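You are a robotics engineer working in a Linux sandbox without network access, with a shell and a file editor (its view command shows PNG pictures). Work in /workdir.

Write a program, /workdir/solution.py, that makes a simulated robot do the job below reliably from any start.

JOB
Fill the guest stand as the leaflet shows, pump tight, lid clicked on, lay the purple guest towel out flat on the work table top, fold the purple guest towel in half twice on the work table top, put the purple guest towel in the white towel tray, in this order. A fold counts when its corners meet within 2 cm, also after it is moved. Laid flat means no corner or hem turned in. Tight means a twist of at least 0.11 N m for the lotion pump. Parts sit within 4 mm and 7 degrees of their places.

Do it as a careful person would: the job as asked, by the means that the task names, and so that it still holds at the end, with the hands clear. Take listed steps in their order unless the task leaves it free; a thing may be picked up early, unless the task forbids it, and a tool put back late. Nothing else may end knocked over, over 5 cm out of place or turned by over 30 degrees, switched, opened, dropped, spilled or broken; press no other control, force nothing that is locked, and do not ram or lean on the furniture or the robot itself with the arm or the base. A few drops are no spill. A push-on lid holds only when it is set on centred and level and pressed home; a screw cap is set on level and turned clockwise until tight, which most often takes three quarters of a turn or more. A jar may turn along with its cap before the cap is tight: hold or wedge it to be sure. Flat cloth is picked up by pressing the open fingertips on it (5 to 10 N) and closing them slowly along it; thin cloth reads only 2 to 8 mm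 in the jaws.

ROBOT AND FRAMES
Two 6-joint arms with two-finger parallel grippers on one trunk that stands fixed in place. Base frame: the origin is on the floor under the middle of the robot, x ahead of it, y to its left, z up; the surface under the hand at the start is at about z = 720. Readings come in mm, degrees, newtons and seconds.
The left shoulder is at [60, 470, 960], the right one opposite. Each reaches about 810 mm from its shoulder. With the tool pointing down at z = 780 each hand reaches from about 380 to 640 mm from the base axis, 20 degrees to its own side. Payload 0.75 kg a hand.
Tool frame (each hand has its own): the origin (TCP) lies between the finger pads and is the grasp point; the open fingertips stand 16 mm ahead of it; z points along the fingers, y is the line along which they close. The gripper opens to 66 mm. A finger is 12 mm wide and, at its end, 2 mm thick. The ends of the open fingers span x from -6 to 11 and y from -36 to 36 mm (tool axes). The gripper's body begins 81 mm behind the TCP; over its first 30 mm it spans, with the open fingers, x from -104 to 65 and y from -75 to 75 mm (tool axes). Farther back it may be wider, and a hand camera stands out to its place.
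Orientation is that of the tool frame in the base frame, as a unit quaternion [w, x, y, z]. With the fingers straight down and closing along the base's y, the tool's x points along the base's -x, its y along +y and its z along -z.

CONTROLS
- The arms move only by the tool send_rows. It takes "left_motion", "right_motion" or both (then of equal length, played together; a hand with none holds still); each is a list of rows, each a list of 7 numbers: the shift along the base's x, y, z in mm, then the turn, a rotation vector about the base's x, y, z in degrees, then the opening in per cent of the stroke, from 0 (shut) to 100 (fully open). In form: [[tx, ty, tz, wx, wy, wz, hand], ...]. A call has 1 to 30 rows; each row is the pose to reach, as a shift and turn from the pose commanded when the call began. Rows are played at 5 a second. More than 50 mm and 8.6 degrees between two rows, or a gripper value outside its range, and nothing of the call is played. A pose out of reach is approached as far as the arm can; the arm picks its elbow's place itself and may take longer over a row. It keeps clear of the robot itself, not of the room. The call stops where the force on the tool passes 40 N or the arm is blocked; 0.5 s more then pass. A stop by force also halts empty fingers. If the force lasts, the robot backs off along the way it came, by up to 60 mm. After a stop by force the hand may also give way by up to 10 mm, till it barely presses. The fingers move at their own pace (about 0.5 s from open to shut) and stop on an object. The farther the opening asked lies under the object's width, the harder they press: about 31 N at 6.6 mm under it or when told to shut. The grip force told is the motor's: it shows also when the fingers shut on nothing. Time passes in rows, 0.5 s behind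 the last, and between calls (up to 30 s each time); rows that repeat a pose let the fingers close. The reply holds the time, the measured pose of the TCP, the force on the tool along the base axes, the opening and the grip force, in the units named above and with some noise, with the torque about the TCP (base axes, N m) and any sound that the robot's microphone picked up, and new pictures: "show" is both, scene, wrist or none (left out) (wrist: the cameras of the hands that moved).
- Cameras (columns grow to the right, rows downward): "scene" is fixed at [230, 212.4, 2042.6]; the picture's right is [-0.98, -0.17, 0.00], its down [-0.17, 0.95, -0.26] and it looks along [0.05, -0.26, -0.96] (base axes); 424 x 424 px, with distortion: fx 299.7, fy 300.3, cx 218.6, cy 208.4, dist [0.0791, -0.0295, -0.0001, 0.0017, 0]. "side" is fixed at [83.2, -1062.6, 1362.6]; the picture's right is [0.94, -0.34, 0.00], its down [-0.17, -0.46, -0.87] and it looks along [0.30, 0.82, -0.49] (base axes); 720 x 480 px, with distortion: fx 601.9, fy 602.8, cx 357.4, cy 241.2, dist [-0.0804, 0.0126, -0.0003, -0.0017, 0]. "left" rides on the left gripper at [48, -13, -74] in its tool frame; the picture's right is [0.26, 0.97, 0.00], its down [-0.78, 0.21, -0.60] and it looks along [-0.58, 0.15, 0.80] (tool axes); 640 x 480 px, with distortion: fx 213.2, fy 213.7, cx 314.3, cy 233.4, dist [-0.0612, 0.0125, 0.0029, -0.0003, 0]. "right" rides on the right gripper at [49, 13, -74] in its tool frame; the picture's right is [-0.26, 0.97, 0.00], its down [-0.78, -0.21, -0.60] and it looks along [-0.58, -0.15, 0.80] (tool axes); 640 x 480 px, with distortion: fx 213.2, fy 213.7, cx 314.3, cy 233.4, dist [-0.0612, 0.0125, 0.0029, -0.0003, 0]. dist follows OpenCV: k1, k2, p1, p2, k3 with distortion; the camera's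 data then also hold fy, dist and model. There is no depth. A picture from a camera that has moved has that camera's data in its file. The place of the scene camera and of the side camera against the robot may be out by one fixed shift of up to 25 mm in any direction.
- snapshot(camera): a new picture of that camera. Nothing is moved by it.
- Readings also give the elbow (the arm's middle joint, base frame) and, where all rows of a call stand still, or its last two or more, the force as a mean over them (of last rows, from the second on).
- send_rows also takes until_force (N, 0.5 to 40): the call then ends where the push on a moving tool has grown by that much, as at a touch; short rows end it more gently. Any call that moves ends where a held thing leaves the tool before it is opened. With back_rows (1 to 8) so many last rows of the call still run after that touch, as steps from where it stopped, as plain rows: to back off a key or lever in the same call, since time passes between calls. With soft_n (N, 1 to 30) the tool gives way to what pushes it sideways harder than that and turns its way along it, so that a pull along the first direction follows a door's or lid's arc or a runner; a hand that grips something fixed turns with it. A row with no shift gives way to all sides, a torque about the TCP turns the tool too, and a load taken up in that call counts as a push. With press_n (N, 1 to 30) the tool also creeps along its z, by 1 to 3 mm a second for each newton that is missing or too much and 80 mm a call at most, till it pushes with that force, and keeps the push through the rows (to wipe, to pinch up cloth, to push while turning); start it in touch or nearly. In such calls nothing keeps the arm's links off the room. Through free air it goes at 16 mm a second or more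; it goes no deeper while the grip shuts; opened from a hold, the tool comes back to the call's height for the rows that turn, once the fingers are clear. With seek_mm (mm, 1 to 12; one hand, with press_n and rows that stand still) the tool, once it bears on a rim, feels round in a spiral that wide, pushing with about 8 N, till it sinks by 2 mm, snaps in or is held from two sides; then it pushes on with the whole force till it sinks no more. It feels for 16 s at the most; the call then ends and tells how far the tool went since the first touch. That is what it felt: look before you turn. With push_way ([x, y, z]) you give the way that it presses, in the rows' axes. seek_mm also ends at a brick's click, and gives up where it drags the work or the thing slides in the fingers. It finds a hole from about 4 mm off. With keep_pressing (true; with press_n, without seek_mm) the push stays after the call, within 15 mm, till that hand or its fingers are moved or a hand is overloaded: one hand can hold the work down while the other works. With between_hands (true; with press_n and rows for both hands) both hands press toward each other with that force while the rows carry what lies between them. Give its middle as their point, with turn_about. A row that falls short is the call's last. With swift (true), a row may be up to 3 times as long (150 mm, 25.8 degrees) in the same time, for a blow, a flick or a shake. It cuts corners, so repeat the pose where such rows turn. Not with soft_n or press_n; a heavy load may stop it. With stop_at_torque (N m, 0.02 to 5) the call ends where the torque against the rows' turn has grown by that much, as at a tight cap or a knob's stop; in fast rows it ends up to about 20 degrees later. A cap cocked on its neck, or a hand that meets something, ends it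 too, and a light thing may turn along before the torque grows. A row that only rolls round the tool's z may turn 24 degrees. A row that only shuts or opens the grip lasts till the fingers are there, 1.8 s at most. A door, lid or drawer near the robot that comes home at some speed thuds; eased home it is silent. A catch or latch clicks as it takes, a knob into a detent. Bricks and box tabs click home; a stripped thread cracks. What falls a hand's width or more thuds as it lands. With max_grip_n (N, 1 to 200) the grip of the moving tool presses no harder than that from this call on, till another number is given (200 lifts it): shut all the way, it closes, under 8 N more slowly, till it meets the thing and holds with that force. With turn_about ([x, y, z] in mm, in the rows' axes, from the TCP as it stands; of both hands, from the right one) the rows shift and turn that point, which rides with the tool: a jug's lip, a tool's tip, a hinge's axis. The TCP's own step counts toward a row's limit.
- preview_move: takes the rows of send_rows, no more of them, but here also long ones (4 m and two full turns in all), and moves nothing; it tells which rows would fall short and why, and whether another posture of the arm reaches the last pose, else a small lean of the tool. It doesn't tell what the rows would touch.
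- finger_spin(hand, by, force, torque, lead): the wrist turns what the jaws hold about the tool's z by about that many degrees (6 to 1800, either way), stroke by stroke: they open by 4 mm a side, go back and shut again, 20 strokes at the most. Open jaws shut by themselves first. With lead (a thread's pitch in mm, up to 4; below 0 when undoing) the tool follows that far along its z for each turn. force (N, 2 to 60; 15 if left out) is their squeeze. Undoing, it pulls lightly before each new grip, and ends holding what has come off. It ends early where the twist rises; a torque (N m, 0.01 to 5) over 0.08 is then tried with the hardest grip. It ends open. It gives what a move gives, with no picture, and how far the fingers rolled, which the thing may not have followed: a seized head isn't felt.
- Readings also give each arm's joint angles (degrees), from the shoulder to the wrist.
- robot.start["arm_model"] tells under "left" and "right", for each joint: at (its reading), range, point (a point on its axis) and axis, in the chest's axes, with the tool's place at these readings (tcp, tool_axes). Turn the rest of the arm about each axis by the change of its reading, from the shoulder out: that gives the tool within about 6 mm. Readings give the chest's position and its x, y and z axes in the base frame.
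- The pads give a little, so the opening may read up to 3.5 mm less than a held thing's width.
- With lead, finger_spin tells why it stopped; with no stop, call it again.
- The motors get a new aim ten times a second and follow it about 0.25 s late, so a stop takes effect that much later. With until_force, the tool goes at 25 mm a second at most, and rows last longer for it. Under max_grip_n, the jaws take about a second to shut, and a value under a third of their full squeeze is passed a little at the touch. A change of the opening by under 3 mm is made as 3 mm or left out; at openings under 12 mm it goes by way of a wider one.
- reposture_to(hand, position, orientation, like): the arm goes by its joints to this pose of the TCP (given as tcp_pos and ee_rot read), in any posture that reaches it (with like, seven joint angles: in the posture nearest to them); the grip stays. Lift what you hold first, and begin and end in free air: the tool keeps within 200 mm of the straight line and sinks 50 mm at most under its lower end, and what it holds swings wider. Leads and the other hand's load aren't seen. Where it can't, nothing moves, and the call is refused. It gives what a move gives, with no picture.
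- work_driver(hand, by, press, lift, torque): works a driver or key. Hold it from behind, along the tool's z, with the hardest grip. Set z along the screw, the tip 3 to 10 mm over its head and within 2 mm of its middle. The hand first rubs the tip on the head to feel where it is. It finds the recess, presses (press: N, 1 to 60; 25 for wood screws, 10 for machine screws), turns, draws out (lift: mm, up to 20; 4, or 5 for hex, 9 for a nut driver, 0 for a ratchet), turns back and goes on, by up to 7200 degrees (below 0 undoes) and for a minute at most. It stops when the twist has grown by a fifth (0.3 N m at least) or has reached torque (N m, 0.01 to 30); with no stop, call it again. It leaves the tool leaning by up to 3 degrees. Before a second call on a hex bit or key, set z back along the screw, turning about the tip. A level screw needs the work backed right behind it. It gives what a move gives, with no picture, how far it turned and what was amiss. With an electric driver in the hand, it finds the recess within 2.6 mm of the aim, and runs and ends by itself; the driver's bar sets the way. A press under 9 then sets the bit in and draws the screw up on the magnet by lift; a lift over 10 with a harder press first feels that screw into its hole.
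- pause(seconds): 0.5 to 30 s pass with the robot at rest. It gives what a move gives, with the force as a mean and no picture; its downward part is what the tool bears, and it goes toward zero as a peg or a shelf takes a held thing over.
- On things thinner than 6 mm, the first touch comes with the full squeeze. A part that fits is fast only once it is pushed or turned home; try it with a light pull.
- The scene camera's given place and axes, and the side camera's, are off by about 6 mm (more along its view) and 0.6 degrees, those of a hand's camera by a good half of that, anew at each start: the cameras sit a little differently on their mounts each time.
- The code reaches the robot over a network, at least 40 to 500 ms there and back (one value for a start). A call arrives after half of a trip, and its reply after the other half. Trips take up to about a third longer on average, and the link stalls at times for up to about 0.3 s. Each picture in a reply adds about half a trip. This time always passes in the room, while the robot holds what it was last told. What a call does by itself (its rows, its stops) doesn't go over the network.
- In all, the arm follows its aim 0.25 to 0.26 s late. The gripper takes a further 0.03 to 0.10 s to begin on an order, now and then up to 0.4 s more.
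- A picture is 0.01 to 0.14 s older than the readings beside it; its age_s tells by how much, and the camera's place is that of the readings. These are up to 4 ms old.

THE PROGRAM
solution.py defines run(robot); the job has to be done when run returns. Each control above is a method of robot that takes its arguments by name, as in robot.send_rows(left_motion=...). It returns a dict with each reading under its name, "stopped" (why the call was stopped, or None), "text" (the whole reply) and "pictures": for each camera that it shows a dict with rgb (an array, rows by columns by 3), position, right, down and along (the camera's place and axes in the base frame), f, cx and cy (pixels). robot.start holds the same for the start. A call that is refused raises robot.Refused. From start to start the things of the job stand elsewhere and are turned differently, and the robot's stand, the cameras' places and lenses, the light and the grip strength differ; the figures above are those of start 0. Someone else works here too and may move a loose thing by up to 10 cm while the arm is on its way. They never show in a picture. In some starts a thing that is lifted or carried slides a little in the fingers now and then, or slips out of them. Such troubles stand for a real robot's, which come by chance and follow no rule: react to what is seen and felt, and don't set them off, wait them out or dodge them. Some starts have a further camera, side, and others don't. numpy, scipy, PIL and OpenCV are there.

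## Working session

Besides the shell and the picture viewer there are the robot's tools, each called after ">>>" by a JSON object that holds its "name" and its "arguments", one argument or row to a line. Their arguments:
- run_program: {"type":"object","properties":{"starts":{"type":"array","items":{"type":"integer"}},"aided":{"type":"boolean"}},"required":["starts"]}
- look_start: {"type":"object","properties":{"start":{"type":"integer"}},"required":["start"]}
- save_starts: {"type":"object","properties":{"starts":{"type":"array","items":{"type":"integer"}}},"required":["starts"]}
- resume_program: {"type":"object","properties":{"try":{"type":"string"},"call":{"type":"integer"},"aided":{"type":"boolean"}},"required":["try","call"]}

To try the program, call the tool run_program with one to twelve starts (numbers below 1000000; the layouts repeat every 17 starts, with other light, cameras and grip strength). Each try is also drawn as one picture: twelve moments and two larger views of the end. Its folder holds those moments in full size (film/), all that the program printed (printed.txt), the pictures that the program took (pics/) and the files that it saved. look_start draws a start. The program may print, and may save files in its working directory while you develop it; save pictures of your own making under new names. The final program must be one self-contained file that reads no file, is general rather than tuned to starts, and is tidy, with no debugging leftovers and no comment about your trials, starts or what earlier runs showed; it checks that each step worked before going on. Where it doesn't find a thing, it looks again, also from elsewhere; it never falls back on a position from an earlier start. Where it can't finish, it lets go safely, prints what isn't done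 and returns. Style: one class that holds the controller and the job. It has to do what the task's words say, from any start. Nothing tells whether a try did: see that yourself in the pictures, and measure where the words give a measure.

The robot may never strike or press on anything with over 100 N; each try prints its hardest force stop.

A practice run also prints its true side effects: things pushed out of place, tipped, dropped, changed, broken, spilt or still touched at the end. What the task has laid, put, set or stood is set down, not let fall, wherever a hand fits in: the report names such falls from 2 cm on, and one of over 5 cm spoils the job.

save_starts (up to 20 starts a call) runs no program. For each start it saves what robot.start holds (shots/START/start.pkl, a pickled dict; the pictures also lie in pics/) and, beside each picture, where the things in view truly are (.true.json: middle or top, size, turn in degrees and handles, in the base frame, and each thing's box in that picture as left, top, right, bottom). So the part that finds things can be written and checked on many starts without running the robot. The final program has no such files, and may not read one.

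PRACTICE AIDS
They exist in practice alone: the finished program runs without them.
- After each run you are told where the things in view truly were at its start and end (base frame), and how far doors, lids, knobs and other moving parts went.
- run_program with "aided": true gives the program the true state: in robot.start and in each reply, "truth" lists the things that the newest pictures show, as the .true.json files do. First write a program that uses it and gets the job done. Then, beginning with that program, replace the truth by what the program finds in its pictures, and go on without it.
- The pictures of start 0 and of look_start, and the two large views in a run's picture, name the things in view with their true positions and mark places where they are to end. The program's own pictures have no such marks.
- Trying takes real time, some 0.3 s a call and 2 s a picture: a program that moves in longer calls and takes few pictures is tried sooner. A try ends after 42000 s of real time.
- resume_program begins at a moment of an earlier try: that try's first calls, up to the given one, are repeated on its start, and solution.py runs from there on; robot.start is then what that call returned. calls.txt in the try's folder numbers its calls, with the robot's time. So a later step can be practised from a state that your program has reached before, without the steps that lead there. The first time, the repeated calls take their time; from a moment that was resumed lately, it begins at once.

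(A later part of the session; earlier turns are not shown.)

```bash
cd /workdir/dev && cat job_stand.py
```

```text
    # ------------------------------------------------------------ where the things are

    def where(self, name):
        """The middle of a thing's foot."""
        board, point = self.stands[name]
        return apply(self.board(board), point)

    def note(self, name, point):
        board = 'stand' if self.over('stand', point) else 'blue tray'
        self.stands[name] = board, apply(inverse(self.board(board)), point)

    def over(self, board, points, margin=0.0):
        return (np.abs(apply(inverse(self.board(board)), points)[..., :2]) < np.add(BOARDS[board][:2], margin)).all(-1)

    def ground(self, points):
        """The height of what a thing would stand on at these points."""
        return TABLE + np.where(self.over('stand', points), STAND_TOP, np.where(self.over('blue tray', points), TRAY_FLOOR, 0))

    def cylinders(self, skip=()):
        """All that stands about, as upright cylinders (x, y, radius, foot, top)."""
        out = []
        for name in self.stands:
            if name not in skip and name != self.load:
                x, y, z = self.where(name)
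                solids = FIXTURES.get(name) or THINGS[name].solids
                out += [(x, y, radius, z + foot, z + top) for radius, foot, top in solids]
        return out

    def load_mask(self, view):
        """Where the thing in the hand hides the room."""
        mask = np.zeros_like(view.hidden)
        if self.load in THINGS and view.hand == 'right':
            for radius, foot, top in THINGS[self.load].solids:
                points = apply(self.in_hand, surface_of([(0, 0, radius + 1.5, foot, top)]))
                pixels = project(view.pic, self.mount['right'], points)
                cv2.fillConvexPoly(mask, cv2.convexHull(np.round(pixels).astype(np.int32)), 1)
        return mask

    def check(self, name, view, foot=None):
        """Fit a standing thing near foot, or near where it was; gives its foot and how well it fits."""
        foot = self.where(name) if foot is None else foot
        others = self.cylinders([name])
        pose, _, share = fit_round(THINGS[name], view, frame(foot), [4, 4, 0.6, 0.2, 0.2, 0.1], others, hidden=view.covered)
        return pose[:3, 3], share * (tint_share(THINGS[name], view, pose, others) > 0.25)

    def search(self, name, view, middle, span):
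        """Search a view for a standing thing within span of middle; tells whether it was found."""
        steps = np.arange(-span, span, 3.0)
        feet = np.stack(np.meshgrid(middle[0] + steps, middle[1] + steps, TABLE), -1).reshape(-1, 3)
        feet[:, 2] = self.ground(feet) + PUMP_FOOT * (name == 'pump')
        for x, y, radius, _, _ in self.cylinders([name, 'holder']):
            feet = feet[np.hypot(feet[:, 0] - x, feet[:, 1] - y) > radius + THINGS[name].solids[0][0] - 6]
        if name == 'pump':
            feet = feet[self.over('blue tray', feet, -10)]
        guesses = round_guesses(THINGS[name], view, feet, 5) if len(feet) else []
        fits = [(score, *self.check(name, view, foot)) for score, foot in guesses]
        _, foot, share = max(fits, key=lambda fit: fit[2] + 0.5 * fit[0], default=(0, None, 0))
        if share > 0.45:
            self.note(name, foot)
        return share > 0.45

    def look_down(self, hand, point, height=270.0, heading=0.0):
        """Take a view from over point, or from as near to there as the arm reaches."""
        out = turn([0, 0, self.bearing(hand, point)])
        for lean, outward, back in ((-10, 0, 0), (0, 0, 30), (0, 10, 70), (0, 25, 130), (0, 35, 200)):
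            axes = turn(-outward * out[:, 1]) @ tool_axes(heading, lean)
            goal = tool_at(np.r_[point[:2], TABLE + height] - back * out[:, 0], axes, self.mount[hand][:3, 3])
            goal[0, 3] = max(goal[0, 3], PEDESTAL[0] + 70)
            if self.room_in_joints(hand, goal) > 4:
                break
        self.travel(hand, goal, STROKE, show=True)
        return self.look(hand)

    def views_of(self, hand, point, first=270):
        """Views of a place, from one side after another."""
        for x, y, height, heading in ((0, 0, first, 0), (-20, -40, 290, 30), (-20, 50, 290, -30), (50, 0, 340, 0), (0, 0, 230, 60)):
            yield self.look_down(hand, np.add(point[:2], [x, y]), height, heading)

    def locate_board(self, hand, name, point):
        self.known.discard(name)
        if not any(self.find_board(view, name) for view in self.views_of(hand, point)):
            raise Trouble(f'the {name} was not found')

    def locate(self, name, point, span=130, height=270):
        """Find a standing thing anew, in ever wider circles round point; gives the view that showed it."""
        for count, view in enumerate(self.views_of('right', point, height)):
            if self.search(name, view, point, span + 25 * count):
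                return view
        raise Trouble(f'the {name} was not found')

    def survey(self):
        """Find the tray, the stand and all that is to go onto it."""
        view = self.look('right')
        self.stand_by('left')
        for name, ahead in (('blue tray', 0), ('stand', 150)):
            if not self.find_board(view, name):
                self.locate_board('right', name, self.pose('right')[:2, 3] + [ahead, 0])
        self.note('socket', apply(self.board('stand'), SOCKET * [1, 1, 0]))
        for board, names in (('stand', ['lid']), ('blue tray', ['mug', 'flask', 'soap', 'dish', 'pot', 'pump'])):
            view = self.look_down('right', self.board(board)[:3, 3])
            for name in [name for name in names if not self.search(name, view, self.board(board)[:3, 3], 130)]:
                self.locate(name, self.board(board)[:3, 3], 220)
        self.note('holder', self.where('pump') - [0, 0, PUMP_FOOT])

    # ------------------------------------------------------------ keeping clear

    def joints_at(self, hand, goal):
        """Like joints_for, but in the arm's usual posture whatever its present one."""
        bearing, side = self.bearing(hand, apply(goal, WRIST)), -SIDE[hand]
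        return self.joints_for(hand, goal, np.array([side * bearing, 25, 80, 0, 70, side * wrap(bearing - heading_of(goal))]))

    def room_in_joints(self, hand, goal):
        """How far, in degrees, the joints stay from their limits with the tool at goal; negative if out of reach."""
        return self.joints_at(hand, goal)[1]

    def obstacles(self, skip=()):
        points = [[(PEDESTAL[0] - back, y, z) for y in range(-650, 650, 20)
                   for back, z in ((0, PEDESTAL[1]), (0, PEDESTAL[1] - 25), (25, PEDESTAL[1]), (50, PEDESTAL[1]))]]
        if self.cylinders(skip):
            points.append(surface_of(self.cylinders(skip)))
        return np.concatenate(points + [self.top_of(board) for board in ('stand', 'white tray') if board in self.known])

    def top_of(self, board, step=20.0):
        """Points all over a board, at the height of its top or rim."""
        a, b, z = BOARDS[board]
        x, y = np.meshgrid(*[np.linspace(-half, half, int(2 + 2 * half / step)) for half in (a, b)])
        return apply(self.board(board), np.c_[x.ravel(), y.ravel(), np.full(x.size, z)])

    def room(self, hand, pose, opening, points, with_load=False):
        """The least distance of the hand, and of its load if asked, from the points."""
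        points = points[np.linalg.norm(points - pose[:3, 3], axis=1) < 240]
        if not len(points):
            return 100.0
        room = room_between(hand_boxes(hand, opening), pose, points)
        if with_load and hand == 'right' and self.load:
            local = apply(inverse(pose @ self.in_hand), points)
            radius, length = BULK[self.load]
            beyond = np.c_[np.hypot(local[:, 0], local[:, 1]) - radius, -local[:, 2], local[:, 2] - length]
            room = min(room, np.linalg.norm(beyond.clip(0), axis=1).min())
        return room

    def other_arm(self, hand):
        return arm_points(OTHER[hand], self.arm[OTHER[hand]], self.pose(OTHER[hand]))

    def travel(self, hand, goal, opening=None, **options):
        """Go up, across and down to goal, no higher than is needed to clear everything."""
        start, points = self.pose(hand), np.r_[self.obstacles(), self.other_arm(hand)]
        size, lowest, ways = max(self.gap(hand), opening or 0), min(start[2, 3], goal[2, 3]), []
        for height in np.arange(lowest, max(lowest + 1, 1060), 8.0):
            way = self.way_round(hand, *[lifted(pose, max(0, height - pose[2, 3])) for pose in (start, goal)])
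            ways.append((min(min(self.room(hand, pose, size, points, True), pose[2, 3] - lowest + 12) for pose in way), way))
            if ways[-1][0] > 9:
                break
        stopped = self.move(hand, max(ways, key=lambda way: round(way[0]))[1] + [goal], opening, **options)
        if stopped:
            away = -70 * turn([0, 0, self.bearing(hand, self.tips(hand))])[:, 0] if stopped == self.CROWDED else [0, 0, 30]
            self.move(hand, frame(away) @ self.pose(hand), until_force=20)
            raise Trouble(f'the {hand} arm was stopped: {stopped}')

    def way_round(self, hand, start, goal):
        """Poses from start, about where the hand is, to goal, along which the joints turn evenly and so stay in range."""
        first, last = (within_range(self.arm[hand], q) for q, _ in (self.joints_for(hand, start), self.joints_at(hand, goal)))
        return [self.pose(hand, q) for q in np.linspace(first, last, int(2 + np.abs((last - first) / [2, 2, 3, 6, 4, 9]).max()))]

    def roomiest(self, poses, opening, skip, rise=60.0):
        """Of (cost, pose) pairs for the right hand, the reachable pose with most room, at and above it."""
        points = self.obstacles(skip)
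        rooms = [min(self.room('right', lifted(pose, up), opening, points) for up in (0, 15, 30)) for _, pose in poses]
        order = np.argsort([cost - min(room, 14) for room, (cost, _) in zip(rooms, poses)])
        for least, margin in ((min(4, max(rooms) - 2), 9), (0, 3)):
            for k in order:
                if rooms[k] > max(0, least) and all(self.room_in_joints('right', lifted(poses[k][1], up)) > margin for up in (-5, rise)):
                    return poses[k][1]
        raise Trouble('there is no room for the hand')

    # ------------------------------------------------------------ picking up and setting down

    def lean_for(self, point):
        """How far the tool has to lean outward to reach point with ease, and to keep off the standing brush."""
        tall = self.obstacles()
        tall = tall[(tall[:, 2] > TABLE + 120) & (tall[:, 0] > PEDESTAL[0])]
        for lean in (0, 8, 16, 24):
            poses = [tool_at(point, tool_axes(heading, lean), PAD) for heading in range(10, 51, 10)]
            if self.room_in_joints('right', poses[0]) > 7 and max(self.room('right', pose, 40, tall) for pose in poses) > 13:
                return lean
        return 30

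    def pick(self, name, goal, headings=HEADINGS):
        """Take a standing thing between the fingers and lift it a little, held so that it can be set down at goal."""
        thing = THINGS[name]
        (width, height), top = thing.grip, max(solid[2] for solid in thing.solids)
        opening = min(STROKE, max(width + 16, 36))
        for _ in range(5):
            foot = self.where(name)
            lean = max(self.lean_for(point + [0, 0, height]) for point in (foot, goal))
            grasp = self.roomiest([(abs(heading - headings[0]) / 30, tool_at(foot + [0, 0, height], tool_axes(heading, lean), PAD))
                                   for heading in headings], opening, [name] + ['holder'] * (name == 'pump'))
            self.travel('right', lifted(grasp, top - height + 30), opening, show=True)
            for rise in (top - height + 8, 0):
                seen, share = self.check(name, self.look('right'))
                if share < 0.4 or np.linalg.norm(seen - foot) > 8:
                    break
                self.note(name, seen)
                grasp = tool_at(np.r_[seen[:2], foot[2] + height], grasp[:3, :3], PAD)
                if rise:
                    self.move('right', lifted(grasp, rise), speed=60, show=True)
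            else:
                self.settle('right', lifted(grasp, top - height + 8), 1.5)
                self.move('right', grasp, speed=40, until_force=12)
                if self.pose('right')[2, 3] < grasp[2, 3] + 4.5 and self.close_on(name, grasp):
                    return
                self.grip({'right': opening})
            self.move('right', lifted(self.pose('right'), top - height + 10))
            self.locate(name, foot)
        raise Trouble(f'the {name} could not be picked up')

    def close_on(self, name, grasp):
        width = THINGS[name].grip[0]
        self.settle('right', grasp, 1.5, 2)
        self.grip({'right': max(0.0, width - 20)}, 6)
        if abs(self.gap('right') + 1.5 - width) > 4:
            return False
        self.in_hand = inverse(self.pose('right')) @ frame(self.where(name))
        self.in_hand[1, 3] *= 0.3
        self.load, self.taken_at, self.as_taken = name, self.pose('right'), self.in_hand
        return True

    def holds(self):
        return self.gap('right') > self.opening['right'] + 5

    def see_load(self, view):
        """Measure how the load lies in the fingers, also if it has slid or tipped; tells whether it was seen there."""
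        thing, tool = THINGS[self.load], self.pose('right')
        if not self.holds():
            return False
        pose, pads = tool @ self.in_hand, apply(tool, PAD)
        lever = np.eye(6)
        lever[:3, 3:] = np.radians(np.cross(np.eye(3), pose[:3, 3] - pads)).T
        mix = lever @ np.kron(np.eye(2), tool[:3, :3]) * [1.5, 0.8, 1.5, 1.0, 2.0, 0.2]
        fits = [fit_round(thing, view, pose, mix @ mix.T * (0.05 if self.load == 'brush' else 1))]
        for slides, tips in (((4, -4, 8, -8, 12, -12, 17, -17), (0,)), ((0, 6, -6, 12), (-7, 7, -14, 14, -22, 22))):
            if max(fit[2] for fit in fits) < 0.62:
                fits += [fit_round(thing, view, nudged(pose, lever @ np.r_[0, 0, -slide, tip * tool[:3, 1]]), mix @ mix.T)
                         for slide in slides for tip in tips]
        pose, _, share = max(fits, key=lambda fit: fit[2] + 0.06 * (fit is fits[0]))
        say('    load', len(fits), round(share, 2), (inverse(tool) @ pose)[:3, 3], turn_of(pose[:3, :3])[:2])
        if share > 0.4 and self.load == 'pump':
            x, y, z = pose[:3, 3]
            tip, _, seen = fit_round(TUBE, view, pose, [1.5, 1.5, 0.1, 0.1, 0.1, 0.1], [(x, y, 13.3, z + 33, z + 47.5)], (5, 3, 2))
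            say('    tip', round(seen, 2), tip[:3, 3] - pose[:3, 3])
            if seen > 0.6:
                swing = np.degrees(np.cross(tip[:3, 3] - pose[:3, 3], pose[:3, 2]) / 45)
                pose = frame(tip[:3, 3], turn(swing) @ pose[:3, :3])
        if share > 0.4:
            self.in_hand = inverse(tool) @ pose
        return share > 0.4

    def holding(self, foot, heading):
        """The tool pose in which the load stands upright with its foot at foot."""
< truncated lines 261-450 >
...eturn heading_of(self.pose(hand))

    def bearing(self, hand, point):
        """The direction of a point from the hand's shoulder."""
        out = point[:2] - self.arm[hand]['points'][0][:2]
        return np.degrees(np.arctan2(out[1], out[0]))

    def pressing(self, hand, point, force):
        """Where to aim so that the arm presses straight down on point with about that force; it is softer at long reach."""
        stiffness = 0.8 * (490 / np.clip(self.reach(hand, point), 390, 620)) ** 2.2
        return point - force / stiffness * (turn([0, 0, self.bearing(hand, point)]) @ [0.47, 0, 1])

    def set_pump(self):
        """Take the pump from its holder, hang it into the flask and start its thread."""
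        view = self.locate('pump', self.where('pump'), 110, 210)
        self.note('holder', self.where('pump') - [0, 0, PUMP_FOOT])
        nozzle = wrap(BEARINGS[nozzle_votes(view, self.where('pump')).argmax()], 180)
        self.pick('pump', self.place_of('pump'), [nozzle + side for side in (30, 15, 0, -20)])
        self.move('right', lifted(self.pose('right'), 56), speed=40)

        def neck(rise=0.0):
            return self.where('flask') + [0, 0, PUMP_LOOSE + rise]

        heading = self.carry(neck(), 50, ['flask'], [self.bearing('right', neck()) + 155])
        self.insert(lambda: neck(12), 64 - PUMP_LOOSE, heading, 0.7, 'flask', 0)
        for _ in range(3):
            self.align(lambda: neck(9), heading, 0.9, 'flask')
            if self.lower(neck(-2), heading) < 4.8:
                break
        self.bear_down(heading, 6)
        self.twist(heading, 310)
        self.in_hand = inverse(self.pose('right')) @ frame(neck(-2.0))
        self.let_go()

    def see_pump(self):
        """Measure the pump on the flask; gives the votes for where its nozzle points."""
        view = self.look('right')
        foot, share = self.check('flask', view)
        if share > 0.3 and np.linalg.norm(foot - self.place_of('flask')) < 2.5:
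            self.note('flask', np.r_[foot[:2], self.place_of('flask')[2]])
        say('  flask seen', round(share, 2))
        guess = np.r_[self.where('flask')[:2], self.where('pump')[2]]
        pose, _, share = fit_round(THINGS['pump'], view, frame(guess), [0.5, 0.5, 2, 0.3, 0.3, 0.1])
        say('  pump seen', round(share, 2), pose[:3, 3] - self.place_of('flask'), rel(self.robot, 'pump'), rel(self.robot, 'flask'))
        height = np.clip(pose[2, 3] - self.where('flask')[2], PLACES['pump'][1], PUMP_LOOSE)
        self.note('pump', self.where('flask') + [0, 0, height] if share > 0.5 else guess)
        return nozzle_votes(view, self.where('pump'))

    def take_head(self, highest):
        """Grip the pump's head, clear of the nozzle, with the fingertips on its collar; gives the hand's heading and the nozzle's."""
        def grasp(rise):
            return tool_at(self.where('pump') + [0, 0, COLLAR + rise], tool_axes(heading), PAD)

        votes = self.see_pump()
        for _ in range(6):
            nozzle = BEARINGS[votes.argmax()]
            heading = highest - max(0.0, (highest - nozzle + 24) % 180 - 48)
            clear = lifted(self.pose('right'), max(0.0, grasp(45)[2, 3] - self.pose('right')[2, 3]))
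            self.move('right', self.way_round('right', clear, grasp(45)) + [grasp(29)], 44, speed=80, show=True)
            votes = votes + self.see_pump()
            if abs(wrap(BEARINGS[votes.argmax()] - heading, 180)) > 33:
                continue
            self.move('right', grasp(1.5), 36, speed=40)
            if self.pose('right')[2, 3] < grasp(7)[2, 3]:
                self.settle('right', grasp(1.5), 1.2, 2)
                self.grip({'right': 0}, 5)
                say('  head', self.gap('right'), apply(self.pose('right'), PAD) - self.place_of('flask'), BEARINGS[votes.argmax()])
                if abs(self.gap('right') - 15.5) < 3:
                    self.load, self.in_hand = 'pump', inverse(self.pose('right')) @ frame(self.where('pump'))
                    self.in_hand[1, 3] = 0
                    return heading, BEARINGS[votes.argmax()]
                self.note('pump', self.where('pump') + [0, 0, 2.5 * np.sign(self.gap('right') - 15.5)])
                self.grip({'right': 36})
            self.move('right', lifted(self.pose('right'), 28), speed=60, show=True)
            votes = self.see_pump()
        raise Trouble('the pump could not be gripped')

    def bear_down(self, heading, force):
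        """Press the load down with about that force, without pushing it aside."""
        foot = np.r_[self.where(PLACES[self.load][0])[:2], self.load_foot()[2]]
        pads, aim = apply(self.holding(foot, heading), PAD), self.pressing('right', foot, force)
        self.move('right', self.pose('right'))
        for _ in range(3):
            if self.move('right', self.holding(aim, heading), speed=25, pressed=True):
                break
            miss = (apply(self.pose('right'), PAD) - pads) * [1, 1, 0]
            say('    press', miss, self.reply['right_force'], self.load_foot()[2] - foot[2], extra(self.reply))
            if np.linalg.norm(miss) < 1.5 and -3 < self.push('right') - force < 6:
                break
            aim = self.pressing('right', aim - miss, np.clip(force - self.push('right'), -3, 8))

    def twist(self, heading, by):
        """Turn the pump clockwise as it is pressed; gives the new heading and how surely the pump resists, from 0 to 1."""
        aim = (self.goal['right'] @ self.in_hand)[:3, 3]
        stopped = self.move('right', [self.holding(aim - [0, 0, a / 120], heading - a) for a in np.linspace(0, by, int(2 + by / 10))],
                            pressed=True, stop_at_torque=TWIST)
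        heading += wrap(self.heading() - heading + by / 2) - by / 2
        felt = -self.reading('right')[:3, 2] @ self.reply['right_wrist_torque']
        say('  turn', round(heading), self.load_foot() - self.place_of('flask'), self.reply['right_force'], round(felt, 2), bool(stopped))
        return heading, 1.0 if 'torque' in (stopped or '') else np.interp(felt, [0.13, 0.15, 0.25], [0, 0.34, 1])

    def screw_pump(self):
        """Screw the pump down until it sits low and resists; pressing holds the flask still.

        Once it resists the turns are kept short, since a head that slips in the fingers rolls out of them."""
        middle = self.bearing('right', self.where('flask'))
        for stroke_count, force in enumerate((11, 19, 20, 22, 24, 25)):
            heading, resisted = self.take_head(middle + 158)[0], 0.0
            self.bear_down(heading, force)
            while heading > middle - (158 if resisted else 135) and resisted < 1:
                if not self.holds() or np.linalg.norm((self.load_foot() - self.where('flask'))[:2]) > 7:
                    break
                heading, resists = self.twist(heading, 15 if resisted else min(50, heading - middle + 145))
                resisted = (resisted + resists) * (resists > 0)
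                if resisted < 1 and self.holds() and self.push('right') < force - 5:
                    self.bear_down(heading, force)
            self.let_go()
            self.see_pump()
            if resisted >= 1 and (stroke_count > 2 or self.where('pump')[2] < self.place_of('pump')[2] + 2.5):
                return self.confirm('flask')
        raise Trouble('the pump would not get tight')

    def face_nozzle(self):
        """Turn the flask in its well, clockwise by the pump, until the nozzle points to the front as in the leaflet."""
        def turn_from(nozzle):
            return (nozzle - heading_of(self.board('stand')) - 180 + 25) % 360 - 25

        middle = self.bearing('right', self.where('flask'))
        for within in (5, 6, 8, 12, 20):
            by = turn_from(BEARINGS[self.see_pump().argmax()])
            say('  nozzle off', by)
            if abs(by) < within:
                return
            heading, nozzle = self.take_head(middle + min(158, by / 2 + 90))
            foot, by = self.load_foot(), min(turn_from(nozzle) + 2, heading - middle + 160)
            self.move('right', [self.holding(foot, heading - a) for a in np.linspace(0, by, int(2 + abs(by) / 10))], touch=True)
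            self.let_go()
        print('The nozzle may not point to the front.')

    # ------------------------------------------------------------ the toothbrush

    def find_brush(self):
        """The pose of the lying brush, and its covariance."""
        for view in self.views_of('right', self.board('blue tray')[:3, 3], 220):
            fits = [fit_round(THINGS['brush'], view, guess, [4, 4, 5, 1.5, 1.5, 4], self.cylinders())
                    for guess in brush_guesses(view, TABLE + 18)]
            pose, cov, share = max(fits, key=lambda fit: fit[2])
            say('  brush', share, pose[:3, 3], pose[:3, 2] * 57.3)
            if share > 0.75:
                return pose, cov
        raise Trouble('the toothbrush was not found')

    def brush_grasp(self, lying, skip=()):
        """A slanting grip on the handle, rolled about it as far as the hand needs for room."""
        left = unit(np.cross([0, 0, 1], lying[:3, 2]))
        axes = np.c_[lying[:3, 2], left, np.cross(lying[:3, 2], left)]
        point = apply(lying, [0, 0, THINGS['brush'].grip[1]])
        depth = 7.0 if point[2] > self.ground(point) + 10 else 10.0
        return self.roomiest([(abs(roll) / 5, tool_at(point, axes @ turn([roll, 0, 0]) @ tool_axes(0, -20), [3, 0, depth]))
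                              for roll in range(-35, 36, 5)], 22, skip)

    def pick_brush(self):
        self.stands.pop('brush', None)
        for _ in range(5):
            lying, cov = self.find_brush()
            grasp = self.brush_grasp(lying, ['pot'])
            if self.room('right', grasp, 22, surface_of(self.cylinders(set(self.stands) - {'pot'}))) < 4:
                self.park('pot', grasp)
                continue
            in_hand = inverse(grasp) @ lying
            self.travel('right', lifted(grasp @ frame([0, 0, -22]), 30), 30, show=True)
            for back in (22, 0):
                seen, cov, share = fit_round(THINGS['brush'], self.look('right'), lying, cov + np.diag([1, 1, 0.6, 0.3, 0.3, 0.5]) ** 2, self.cylinders())
                say('  brush', share, seen[:3, 3], seen[:3, 2] * 57.3)
                if share < 0.45:
                    break
                swing = np.degrees(np.cross(lying[:3, 2], seen[:3, 2]))
                lying = frame(seen[:3, 3], turn(swing) @ lying[:3, :3])
                grasp = lying @ inverse(in_hand)
                if back:
                    self.move('right', grasp @ frame([0, 0, -back]), 22, speed=60, show=True)
            else:
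                self.settle('right', grasp @ frame([0, 0, -22]), 1.5)
                self.move('right', grasp, speed=30)
                self.settle('right', grasp, 1.2, 2)
                self.grip({'right': 0}, 5)
                say('  closed', self.gap('right'), (inverse(self.pose('right')) @ lying)[:3, 3], in_hand[:3, 3])
                if abs(self.gap('right') - 10.5) < 3:
                    in_hand[[0, 2], 3] = (inverse(self.pose('right')) @ lying)[[0, 2], 3]
                    self.load, self.in_hand, self.taken_at = 'brush', in_hand, self.pose('right')
                    return self.move('right', lifted(self.pose('right'), 30), speed=50, show=True)
                self.grip({'right': 22})
            self.move('right', [self.pose('right') @ frame([0, 0, -22]), lifted(self.pose('right') @ frame([0, 0, -22]), 30)])
        raise Trouble('the toothbrush could not be picked up')

    def stand_brush(self):
        """Turn the brush upright and lower it into its socket."""
        self.pick_brush()
        self.see_load(self.look('right'))

        def seat():
            return self.where('socket') + [0, 0, SOCKET[2] - SOCKET_DEPTH]

        self.travel('right', tool_at(seat() + [-15, -25, 130], tool_axes(60, 10)), speed=100, show=True)
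        self.see_load(self.look('right'))
        self.travel('right', self.holding(seat() + [-25, -45, SOCKET_DEPTH + 25], 60), speed=100, show=True)
        self.see_load(self.look('right'))
        heading = self.carry(seat(), SOCKET_DEPTH + 12, ['socket'], (45, 60, 75))
        self.insert(seat, SOCKET_DEPTH, heading, force=0, probe=2.5)
        self.empty.discard('socket')
        self.move('right', self.pose('right'))
        self.load = None
        self.note('brush', seat())
        self.grip({'right': 26}, 4)
        back = self.pose('right') @ frame([0, 0, -45])
        self.move('right', [back, lifted(back, 120), tool_at(seat() + [-20, -35, 200], tool_axes(heading), PAD)], speed=100)

    def over_brush(self, heading, rise, shift=(0.0, 0.0), ahead=0.0):
        """The pose with the fingertips by rise over the top of the standing brush."""
        return tool_at(self.where('brush') + np.r_[shift, BULK['brush'][1] + rise], tool_axes(heading), TIP + [ahead, 0, 0])

    def see_bristles(self):
        """How far the top of the standing brush is off the socket's axis, and which way the bristles point."""
        for heading in (0, 50, -50):
            self.travel('right', self.over_brush(heading, 30), 30, show=True)
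            lean, bearing, fit = fit_brush_head(self.look('right'), self.where('brush') - [0, 0, 1.5])
            say('  bristles', lean, bearing, fit, rel(self.robot, 'brush'))
            if fit > 0.6:
                return lean + 1.5 * turn([0, 0, heading])[:2, 0], bearing
        raise Trouble('the toothbrush does not stand in its socket')

    def face_bristles(self):
        """Take the standing brush by its flat head, set it upright and turn the bristles as in the leaflet."""
        for turns in range(4):
            lean, bearing = self.see_bristles()
            wanted = heading_of(self.board('stand')) - 90
            if turns and abs(wrap(bearing - wanted)) < 20 and (np.linalg.norm(lean) < 4.5 or turns == 3):
                return
            start, end, ahead = (wrap(bearing + 180), wanted + 180, 1.8) if abs(bearing) > 40 else (bearing, wanted, -2.5)
            self.move('right', self.way_round('right', self.pose('right'), self.over_brush(start, 28, lean, ahead)), speed=60)
            self.settle('right', self.over_brush(start, 10, lean, ahead), 1.2)
            if not self.move('right', self.over_brush(start, -11, lean, ahead), speed=40, until_force=12):
                self.grip({'right': 0}, 6)
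                say('  gap', self.gap('right'))
                shares = np.linspace(0, 1, int(2 + abs(end - start) / 10))
                path = [self.over_brush(start + s * (end - start), -10.5, (1 - s) * lean + s * np.array([0, 1.5]), ahead) for s in shares]
                self.move('right', path, speed=40)
                self.settle('right', path[-1], 1.0)
                self.grip({'right': 26}, 5)
            self.move('right', lifted(self.pose('right'), 30), speed=60)
        raise Trouble('the toothbrush could not be turned')
```

```bash
cd /workdir/dev && sed -n 259,452p job_stand.py
```

```text
    def holding(self, foot, heading):
        """The tool pose in which the load stands upright with its foot at foot."""
        axes = tool_axes(heading)
        up = axes @ self.in_hand[:3, 2]
        tilt = np.cross(up, [0, 0, 1])
        return tool_at(foot, turn(unit(tilt) * np.degrees(np.arccos(min(1.0, up[2])))) @ axes, self.in_hand[:3, 3])

    def load_foot(self):
        return (self.pose('right') @ self.in_hand)[:3, 3]

    def align(self, target, heading, within, under=None):
        """Bring the load's foot to target(), by sight; under is the thing that it is to go onto."""
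        for _ in range(6):
            view = self.look('right')
            if not self.see_load(view):
                raise Trouble(f'the {self.load} slipped')
            if under:
                foot, share = self.check(under, view)
                say('    under', round(share, 2), foot - self.where(under))
                if share > 0.3 and np.linalg.norm(foot - self.where(under)) < 3:
                    self.note(under, np.r_[foot[:2], self.where(under)[2]])
            goal, miss = self.holding(target(), heading), self.load_foot() - target()
            if self.room('right', goal, self.gap('right'), self.obstacles([under])) < -2 or self.room_in_joints('right', goal) < 0:
                raise Trouble(f'the {self.load} has tipped in the fingers')
            if np.hypot(*miss[:2]) < within and abs(miss[2]) < 2 and np.abs(offset(goal, self.pose('right'))[3:]).max() < 1:
                break
            if self.move('right', nudged(goal, np.r_[miss * 0.15, 0, 0, 0]), speed=40, show=True):
                raise Trouble(f'the {self.load} could not be brought over its place')
        say('  aligned', _, miss)

    def carry(self, target, rise, skip=(), headings=HEADINGS):
        """Carry the load until its foot hovers by rise over target; gives the hand's heading."""
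        poses = [(abs(heading) / 30, self.holding(target, heading)) for heading in headings]
        best = self.roomiest(poses, min(STROKE, self.gap('right') + 14), skip, rise + 25)
        self.travel('right', lifted(best, rise), speed=100, show=True)
        return next(heading for heading, (_, pose) in zip(headings, poses) if pose is best)

    def lower(self, foot, heading):
        """Lower the load toward foot, with the soft arm as a spring; gives how far above it the load has stayed."""
        self.move('right', self.holding(foot, heading), speed=25, touch=True)
        return self.load_foot()[2] - foot[2]

    def hook(self, rim, heading, side):
        """Tip the load, lower its near side past a rim, draw it against that, which centres it, and level it.

        side is 1 for a cap that goes over the rim and -1 for a foot that goes into it."""
        out, left = turn([0, 0, self.bearing('right', rim)])[:, :2].T

        def pose(shift, rise, force, tilt):
            foot = self.pressing('right', rim + side * shift * out + [0, 0, rise], force)
            return tool_at(foot, turn(-tilt * left) @ self.holding(foot, heading)[:3, :3], self.in_hand[:3, 3])

        self.move('right', [pose(-4, 7, 0, 8), pose(-4, -1, 1, 8)], speed=25, touch=True)
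        self.move('right', pose(2.5, -2, 1.5, 8), speed=15, touch=True)
        self.move('right', pose(1.5, -5.5, 2.5, -1), speed=10, touch=True, show=True)
        self.see_load(self.look('right'))

    def insert(self, place, depth, heading, within=0.7, under=None, force=2.5, probe=1.5, straight=8):
        """Lower the load onto place(), which lies by depth under the rim that it has to pass.

        The camera tells distance poorly, so further tries lie by probe nearer and farther;
        after so many straight tries the load is hooked in."""
        for count, shift in enumerate((0, -1, 1, 0, -2, 2, -1, 1)[:straight + 4]):
            def seat(rise=0.0):
                return place() + (count < straight) * shift * probe * turn([0, 0, heading])[:, 0] + [0, 0, rise]

            if count < straight:
                self.align(lambda: seat(depth + 4), heading, within, under)
                self.lower(seat(max(-2, depth - 8)), heading)
            else:
                self.align(lambda: seat(depth + 7), heading, 1.2)
                self.hook(seat(depth), heading, -1)
            say('  lowered', self.load_foot()[2] - seat(depth - 8)[2], self.load_foot() - seat(), self.reply['right_force'])
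            if self.load_foot()[2] < seat(depth - 3.5)[2]:
                self.lower(self.pressing('right', seat(), force), heading)
                say('  seated', self.load_foot() - seat(), self.reply['right_force'])
                if self.load_foot()[2] < seat(min(5, depth / 2))[2]:
                    return
            self.move('right', lifted(self.pose('right'), seat(depth + 7)[2] - self.load_foot()[2]), speed=40, show=True)
        raise Trouble(f'the {self.load} would not go into its place')

    def let_go(self):
        """Open the fingers and draw the hand up clear of the load; within the dish's rim they have hardly room to open."""
        name, top = self.load, BULK[self.load][1]
        self.move('right', self.pose('right'))
        self.note(name, self.load_foot())
        self.load = None
        if name == 'soap' and self.tips('right')[2] < self.where('dish')[2] + BULK['dish'][1] + 3:
            self.grip({'right': self.gap('right') + 4.5}, 4)
            self.move('right', lifted(self.pose('right'), 8), speed=30)
        self.grip({'right': min(STROKE, self.gap('right') + 14)}, 4)
        self.move('right', lifted(self.pose('right'), self.where(name)[2] + top + 15 - self.tips('right')[2]), speed=70, show=True)

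    # ------------------------------------------------------------ filling the stand

    def place_of(self, name):
        """Where the foot of a thing belongs."""
        well, height = PLACES[name]
        return apply(self.board('stand'), [*WELLS[well][:2], STAND_TOP - WELL_DEPTH + height])

    def seat(self, name):
        """Stand a thing in its well."""
        self.pick(name, self.place_of(name))
        heading = self.carry(self.place_of(name), WELL_DEPTH + 12)
        self.insert(lambda: self.place_of(name), WELL_DEPTH, heading, straight={'dish': 0, 'pot': 4}.get(name, 2))
        self.empty.discard(name)
        self.let_go()
        self.confirm(name)

    def confirm(self, name):
        """See that a thing which has just been let go stands in its place."""
        place = self.place_of(name)
        foot, share = self.check(name, self.look('right'), place)
        say('check', name, foot - place, round(share, 2), rel(self.robot, name))
        if share > 0.4 and np.linalg.norm(foot - place) < 2.5:
            return self.note(name, (foot + place) / 2)
        foot, share = self.check(name, self.look_down('right', place - [40, 0, 0], 240), self.place_of(name))
        say('check again', foot - self.place_of(name), round(share, 2))
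        if (share < 0.3 or np.linalg.norm(foot - self.place_of(name)) > 5) and name != 'lid':
            raise Trouble(f'the {name} is not in its place')
        self.note(name, self.place_of(name))

    def spare_spot(self, name, grasp=None):
        """A free spot of the tray for a thing, out of the way of the hand at grasp; the far right is filled first."""
        (radius, top), others = BULK[name], self.cylinders([name])
        spots = np.array([(x, y, TRAY_FLOOR) for x in range(-20, 73 - int(radius), 3) for y in range(-72, 73, 3)])

        def room_at(p):
            gaps = [np.hypot(p[0] - x, p[1] - y) - r - radius for x, y, r, _, _ in others]
            if grasp is not None and min(gaps) > 0:
                gaps.append(self.room('right', grasp, 22, surface_of([(p[0], p[1], radius, p[2], p[2] + top)])))
            return min(*gaps, 9)

        places = apply(self.board('blue tray'), spots)
        return places[np.argmax([room_at(p) for p in places] + spots @ [0.04, -0.004, 0])]

    def set_aside(self, spot):
        """Set the load down on spot as it was when it was taken; if it has tipped since, that levels it."""
        self.in_hand = self.as_taken
        heading = self.carry(spot, 16)
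        self.settle('right', self.holding(spot + [0, 0, 8], heading), 2, 2)
        self.lower(self.pressing('right', spot, 3), heading)
        self.let_go()

    def put_back(self):
        """Return a load that cannot stand by itself to where it was taken from."""
        self.travel('right', lifted(self.taken_at, 50), speed=100)
        self.settle('right', lifted(self.taken_at, 50))
        self.move('right', self.taken_at, speed=40, until_force=12)
        self.load = None
        self.grip({'right': self.gap('right') + 14})
        self.move('right', lifted(self.pose('right'), 50), speed=70)

    def park(self, name, grasp=None):
        """Set a thing aside on the tray, out of the way of the hand at grasp."""
        spot = self.spare_spot(name, grasp)
        self.pick(name, spot)
        self.set_aside(spot)

    def lay_soap(self):
        self.pick('soap', self.place_of('soap'))
        heading = self.carry(self.place_of('soap'), 22, ['dish'])
        self.insert(lambda: self.place_of('soap'), 8, heading, 1.2)
        self.let_go()
        self.confirm('soap')

    def close_pot(self):
        """Set the lid on the pot and press it until it clicks."""
        self.pick('lid', self.place_of('lid'))

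        def rim(rise=0.0):
            return self.where('pot') + [0, 0, BULK['pot'][1] + rise]

        heading, self.heard = self.carry(rim(), 14, ['pot']), ''
        for force in (14, 18, 22, 26):
            self.align(lambda: rim(7), heading, 1.2)
            self.hook(rim(), heading, 1)
            say('  lowered', self.load_foot()[2] - rim(-8)[2], self.load_foot() - rim(), self.heard)
            if 'snap' not in self.heard:
                self.call('send_rows', right_motion=[[0.0] * 6 + [self.opening['right'] * 100 / STROKE]] * 5, press_n=force, seek_mm=6)
                say('  lid', force, self.load_foot() - rim(), self.heard)
            if 'snap' not in self.heard and self.load_foot()[2] < rim(-4)[2]:
                self.bear_down(heading, force + 6)
                say('  lid', force + 6, self.load_foot() - rim(), self.heard)
            if 'snap' in self.heard:
                self.let_go()
                return self.confirm('lid')
            self.move('right', lifted(self.pose('right'), 30), speed=40, show=True)
        raise Trouble('the lid would not click on')

    def heading(self, hand='right'):
        return heading_of(self.pose(hand))

    def bearing(self, hand, point):
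```

```bash
cd /workdir/dev && cat job_main.py && cat things.py | head -130 && cat drop.py && cat e27.py && cat e26.py
```

```text
    # ------------------------------------------------------------ the whole job

    def free_hands(self):
        """Set down what the hands still hold and open them; a thing that was lost is noted where it fell."""
        if not self.load:
            self.put_down()
        elif not self.holds():
            self.note(self.load, np.r_[self.load_foot()[:2], self.ground(self.load_foot())])
            self.load = None
            self.grip({'right': STROKE})
        elif self.load not in ('pump', 'brush'):
            self.move('right', lifted(self.pose('right'), 20), speed=40)
            self.set_aside(self.spare_spot(self.load))
        elif self.load == 'pump' and np.linalg.norm(self.load_foot() - self.place_of('pump')) < 25:
            self.let_go()
        else:
            self.put_back()

    def attempt(self, step, *names):
        """Do a step; where it goes wrong, free the hands and begin it again."""
        for count in range(14 if step == self.put_towel_away else 6):
            if self.reply['time'] > self.PATIENCE:
                break
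            try:
                if count:
                    self.free_hands()
                return step(*names)
            except Trouble as trouble:
                print(trouble); say('NOTE', trouble, len(self.robot.log), self.reply['time'])
        raise Trouble('a step went wrong again and again')

    def find_towel_tray(self):
        self.locate_board('left', 'white tray', [420, 280])
        self.look_down('left', self.board('white tray')[:2, 3] + [-30, -130], 230, -50)

    def work(self):
        steps = [('find the things', self.survey),
                 ('stand the mug in its well', self.seat, 'mug'),
                 ('stand the flask in its well', self.seat, 'flask'),
                 ('set the pump on the flask', self.set_pump),
                 ('screw the pump tight', self.screw_pump),
                 ('turn the nozzle to the front', self.face_nozzle),
                 ('take the lid off the stand', self.park, 'lid'),
                 ('stand the toothbrush in its socket', self.stand_brush),
                 ('turn the bristles', self.face_bristles),
                 ('stand the pot in its well', self.seat, 'pot'),
                 ('stand the dish in its well', self.seat, 'dish'),
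                 ('click the lid on', self.close_pot),
                 ('lay the soap in its dish', self.lay_soap),
                 ('find the towel tray', self.find_towel_tray),
                 ('lay the towel out, fold it twice and put it in its tray', self.put_towel_away)]
        try:
            while steps:
                say('==', steps[0][0], '(%d)' % mark(self, self.robot), self.reply['time'])
                self.attempt(*steps[0][1:])
                print(f'Done after {self.reply["time"]:.0f} s: {steps.pop(0)[0]}.')
                if len(steps) == 2: self.look_down('right', self.board('stand')[:3, 3]); say('STAND', [rel(self.robot, n)[5:] for n in list(NAMES)[:8]])
        except (Trouble, self.robot.Refused) as trouble:
            print(f'Given up: {trouble}. Not done: {", ".join(step[0] for step in steps)}.'); say('NOTE given up', trouble)
        for step, *names in [(self.free_hands,)] + [(self.stand_by, hand) for hand in HANDS]:
            try:
                step(*names)
            except (Trouble, self.robot.Refused) as trouble:
                print(trouble)


def run(robot):
    Job(robot).work()


# ---------------------------------------------------------------- the round things

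DARKER, LIGHTER, ANY = (-1, 0, 0), (1, 0, 0), (0, 0, 0)

# grip: (width, height of the fingertips); solids: (radius, foot, top); rings: (radius, height, side that shows, change of Lab outward);
# skin: change of Lab across the silhouette; tint: redness, blueness and their spreads, found at spots: (radius, height).
THINGS = {
    'mug': SimpleNamespace(
        grip=(51.0, 52.0), solids=[(25.5, 0, 75)], skin=(0, 0.9, -0.4), tint=(-0.78, 0.28, 0.2, 0.2), spots=[(24, 75), (18, 75)],
        rings=[(25.9, 75, 'all', (-0.6, 0.8, 0)), (22.6, 75, 'all', LIGHTER), (25.5, 0, 'near', (0, 0.9, -0.4))]),
    'flask': SimpleNamespace(
        grip=(42.0, 36.0), solids=[(21, 0, 56.3), (9.5, 64, 76)], skin=(0, -0.7, 0.7), tint=(0.09, 0.64, 0.14, 0.24), spots=[(17, 60), (12, 64), (7, 76)],
        rings=[(4.75, 76, 'all', LIGHTER), (9.5, 76, 'all', ANY), (21, 56.3, 'far', ANY), (21, 56.3, 'near', DARKER),
               (20.8, 0, 'near', (0, -0.7, 0.7))]),
    'pot': SimpleNamespace(
        grip=(46.0, 21.0), solids=[(23, 0, 40)], skin=DARKER, tint=(-0.22, 0.39, 0.15, 0.16), spots=[(22, 40), (7, 34)],
        rings=[(23, 40, 'all', DARKER), (19.9, 40, 'all', LIGHTER), (23, 0, 'near', DARKER)]),
    'dish': SimpleNamespace(
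        grip=(58.0, 15.0), solids=[(29, 14, 28), (21.7, 0, 14)], skin=DARKER, tint=(-0.16, 0.33, 0.14, 0.16), spots=[(27, 28), (18, 22), (8, 22)],
        rings=[(29, 28, 'far', DARKER), (25.5, 28, 'all', LIGHTER), (28.7, 14, 'near', DARKER)]),
    'soap': SimpleNamespace(
        grip=(43.0, 12.5), solids=[(21.5, 2, 20)], skin=(-0.5, -0.85, 0), tint=(0.08, 0.37, 0.22, 0.16), spots=[(17, 22), (8, 22)],
        rings=[(21.5, 20, 'far', (-0.5, -0.85, 0)), (21.5, 2, 'near', (-0.5, -0.85, 0))]),
    'lid': SimpleNamespace(
        grip=(13.0, 14.5), solids=[(26, 0, 12), (6.5, 12, 24)], skin=(-0.7, 0, -0.7), tint=(-0.04, 0.04, 0.14, 0.16), spots=[(22, 12), (14, 12)],
        rings=[(26, 12, 'far', (-0.7, 0, -0.7)), (26, 0, 'near', (-0.7, 0, -0.7)), (6.5, 24, 'near', DARKER)]),
    'pump': SimpleNamespace(
        grip=(26.6, 38.0), solids=[(13.3, 33, 47.5), (8.5, 55, 65)], skin=(0, 0, -1), tint=(0.07, -0.36, 0.18, 0.32), spots=[(5, 65), (11, 47.5)],
        rings=[(13.3, 47.5, 'far', (0, 0, -1)), (12.6, 33, 'near', (0, 0, -1)), (8.5, 65, 'all', ANY)]),
    'brush': SimpleNamespace(grip=(12.0, 55.0), solids=[(6, 0, 155)], tint=(-0.08, -0.36, 0.14, 0.24)),
}
TUBE = SimpleNamespace(solids=[(2.7, 0, 12)], skin=DARKER, rings=[(2.7, 0, 'near', DARKER)] * 2)
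PUMP_FOOT = 2.0      # the tip of the pump's tube stands this far over the tray's floor
PUMP_LOOSE = 39.0    # and this far over the flask's foot before it is screwed down
TWIST = 0.16         # N m at which the pump is taken to be tight
COLLAR, NOZZLE = 49.0, (25.0, 60.0)
BEARINGS = np.arange(-180, 180, 2.0)
FIXTURES = {'socket': [(9.5, 24, 50)], 'holder': [(9, 0, 45)], 'brush': [(7, 0, 125), (14, 125, 155)]}
BULK = {name: (max(s[0] for s in thing.solids), max(s[2] for s in thing.solids)) for name, thing in THINGS.items()}
BULK.update(pump=(14, 65), brush=(10, 155))


def nozzle_votes(view, foot):
    """For each of BEARINGS, how much the view shows a gold bar with two edges that way from the head of the pump at foot."""
    out = np.c_[np.cos(np.radians(BEARINGS)), np.sin(np.radians(BEARINGS)), 0 * BEARINGS][:, None]
    axis = foot + [0, 0, NOZZLE[1]] + np.arange(10, NOZZLE[0])[:, None] * out
    across = unit(np.cross(out, axis - view.cam[:3, 3]))
    pixels = project(view.pic, view.cam, np.array([axis + side * across for side in np.arange(-4.5, 5)]))
    lab = sample(view.lab, pixels)
    crosswise, lengthwise = (np.linalg.norm(np.gradient(lab, axis=k), axis=-1) for k in (0, 2))
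    edges = ((crosswise - lengthwise) / (crosswise + lengthwise + 6) * (1 - sample(view.hidden, pixels))).mean(2)
    gold = np.clip((lab[3:7, ..., 2].mean(0) - 5) / 10, 0, 1).mean(1)
    return gaussian_filter1d(np.minimum(edges[:4].max(0), edges[6:].max(0)) + 0.3 * gold, 1.2, mode='wrap')


def blocked(points, eye, cylinders):
    """Which points are hidden from eye by upright cylinders (x, y, radius, foot, top)."""
    way, hidden = eye - points, np.zeros(len(points), bool)
    rise = np.where(np.abs(way[:, 2]) < 1e-6, 1e-6, way[:, 2])
    for x, y, radius, foot, top in cylinders:
        low, high = np.sort([(foot + 0.5 - points[:, 2]) / rise, (top - 0.5 - points[:, 2]) / rise], axis=0).clip(0, 1)
        out = points[:, :2] - [x, y]
        nearest = np.clip(-(out * way[:, :2]).sum(1) / (way[:, :2] ** 2).sum(1).clip(1e-6), low, high)
        hidden |= (high > low) & (np.linalg.norm(out + nearest[:, None] * way[:, :2], axis=1) < radius - 0.5)
    return hidden


def round_outline(thing, eye):
    """Chords of a round thing's edges that show from eye, in its own frame, and their contrasts."""
    parts = []
    for radius, height, side, contrast in thing.rings:
        chords = ring((0, 0, height), radius, int(12 + 1.5 * radius))
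        near = ((eye - chords[:, 0])[:, :2] * chords[:, 0, :2]).sum(1) > 0
        parts.append((chords[{'all': near | ~near, 'near': near, 'far': ~near}[side]], contrast))
    distance, bearing = np.hypot(*eye[:2]), np.arctan2(eye[1], eye[0])
    for radius, foot, top in thing.solids:
        if distance > radius + 3:
            for sign, ends in ((-1, (top, foot)), (1, (foot, top))):
                a = bearing + sign * np.arccos(radius / distance)
                line = [np.array([radius * np.cos(a), radius * np.sin(a), z]) for z in ends]
                parts.append((stroke(*line, int(2 + (top - foot) * distance / np.linalg.norm(eye) / 3)), thing.skin))
    chords = np.concatenate([c for c, _ in parts])
    contrast = np.concatenate([np.tile(k, (len(c), 1)) for c, k in parts]).astype(float)
    shown = ~blocked(chords[:, 0], eye, [(0, 0, *solid) for solid in thing.solids])
    return chords[shown], contrast[shown]


def brush_outline(eye):
    """Like round_outline, for the brush's handle and neck."""
    toward = unit(eye - [0, 0, 6])
    side = unit(np.cross([0, 0, 1], toward))
    profile = [(6, 6), (6, 50), (6, 87), (3.6, 115), (3.6, 126)]
    ends = [[sign * radius * side + [0, 0, z] for radius, z in profile][::sign] for sign in (-1, 1)]
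    chords = [stroke(a, b, int(np.linalg.norm(b - a) / 3)) for line in ends for a, b in zip(line, line[1:])]
    dome = apply(frame([0, 0, 6], np.c_[side, np.cross(toward, side), toward]), ring((0, 0, 0), 6, 36)[19:])
    chords = np.concatenate(chords + [dome])
    return chords, np.zeros((len(chords), 3))


def tint_likeness(view, tint):
    return np.exp(-0.5 * (((view.tint[..., :2] - np.float32(tint[:2])) / np.float32(tint[2:])) ** 2).sum(2))


def tint_share(thing, view, pose, others=()):
    """How well the tint at the spots of a thing at pose agrees with its own."""
    spots = apply(pose, np.concatenate([ring((0, 0, z), r, 12)[:, 0] for r, z in thing.spots]))
    pixels = project(view.pic, view.cam, spots)
    shown = (sample(1 - view.covered, pixels, cv2.BORDER_CONSTANT) > 0) & ~blocked(spots, view.cam[:3, 3], others)
    return sample(tint_likeness(view, thing.tint), pixels)[shown].sum() / max(shown.sum(), 6)


def round_guesses(thing, view, feet, count=3):
    """Of the places feet, those where the picture looks most like the thing: (score, place) each."""
    clear = (1 - view.hidden).astype(np.float32)

    def mean_at(image, places, points):
        pixels = project(view.pic, view.cam, places[:, None] + points)
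        weight = sample(clear, pixels, cv2.BORDER_CONSTANT)
        return sample(image, pixels), weight / np.maximum(weight.sum(1, keepdims=True), 0.6 * len(points))

    spots = np.concatenate([ring((0, 0, z), r, 8)[:, 0] for r, z in thing.spots])
    colour = np.prod(mean_at(tint_likeness(view, thing.tint), feet, spots), axis=0).sum(1)
    feet, colour = feet[colour > 0.25], colour[colour > 0.25]
    if not len(feet):
        return []
    radius, height, _, contrast = max(thing.rings, key=lambda r: r[:2])
    contrast = contrast if any(contrast) else thing.skin
    image = view.lab @ np.float32(contrast)
def dropper(J, L, names, rng, rows=(4, 11)):
    send = L.__getattr__('send_rows'); todo = set(names)
    def send_rows(**k):
        m = k.get('right_motion')
        if J.load in todo and m and len(m) > 9 and np.hypot(*m[-1][:2]) > 60:
            todo.discard(J.load); n = min(int(rng.integers(*rows)), len(m) - 1); shut = m[0][6]; wide = min(100, (J.gap('right') + 9) * 100 / STROKE)
            say('NOTE DROP', J.load, n, len(L.log))
            send(right_motion=m[:n - 1] + [r[:6] + [wide] for r in m[n - 1:n + 1]])
            r = dict(send(right_motion=[[0.0] * 6 + [shut]] * 2)); r['stopped'] = 'the held thing left the tool'; return r
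        return send(**k)
    L.send_rows = send_rows
    return todo
def dropper(J, L, names, rng, rows=(4, 11)):
    send = L.__getattr__('send_rows'); todo = set(names)
    def send_rows(**k):
        m = k.get('right_motion')
        if J.load in todo and m and len(m) > 9 and np.hypot(*m[-1][:2]) > 60:
            todo.discard(J.load); n = min(int(rng.integers(*rows)), len(m) - 1); shut = m[0][6]; wide = min(100, (J.gap('right') + 9) * 100 / STROKE)
            say('NOTE DROP', J.load, n, len(L.log))
            send(right_motion=m[:n - 1] + [r[:6] + [wide] for r in m[n - 1:n + 1]])
            r = dict(send(right_motion=[[0.0] * 6 + [shut]] * 2)); r['stopped'] = 'the held thing left the tool'; return r
        return send(**k)
    L.send_rows = send_rows
    return todo
def body(J, L):
    rng = np.random.default_rng(int(abs(L.start['pictures']['right']['f']) * 1000))
    todo = dropper(J, L, list(NAMES)[:8], rng); J.survey(); ok = {}
    for name, step, args in [('mug', J.seat, ['mug']), ('flask', J.seat, ['flask']), ('pump', J.set_pump, []), ('lid', J.park, ['lid']), ('brush', J.stand_brush, []),
                             ('pot', J.seat, ['pot']), ('dish', J.seat, ['dish']), ('soap', J.lay_soap, [])]:
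        try: step(*args)
        except Trouble as t:
            n = J.load
            if not n or 'left the tool' not in str(t):
                say('NOTE', name, t)
                try: J.free_hands()
                except Trouble: pass
                continue
            try:
                J.free_hands(); p = J.where(n); first = len(L.log)
                J.look_down('right', p); p = np.array(L.truth[NAMES[n]]['centre'])
                for x, y, h, a in ((0, 0, 220, 0), (-10, -50, 220, 45), (-10, 50, 220, -45)): J.look_down('right', p + [x, y, 0], h, a)
                T = L.truth[NAMES[n]]; say('FELL', n, first, len(L.log), T['centre'], T['tilt'], T['foot_top_z']); print(n, T['tilt'], end='; ')
                J.note(n, np.r_[p[:2], T['foot_top_z'][0]])
                if n == 'brush': J.stands.pop(n)
                if T['tilt'] < 3 and n in ('mug', 'flask'): step(*args)
            except Trouble as t: say('NOTE', name, t); J.free_hands()
def run(robot): dev(robot, body)
class Cap(Exception): pass
def body(J, L):
    call = J.call
    def capped(*a, **k):
        if J.reply['time'] > 900: raise Cap()
        return call(*a, **k)
    def towel(): print('STAND DONE'); raise Cap()
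    J.call, J.find_towel_tray = capped, towel
    global mark
    old = mark
    def mark(J, L):
        kept = {k: J.__dict__.pop(k) for k in ('call', 'find_towel_tray')}; n = old(J, L); J.__dict__.update(kept); return n
    try: J.work()
    except Cap: pass
def run(robot): dev(robot, body)
```

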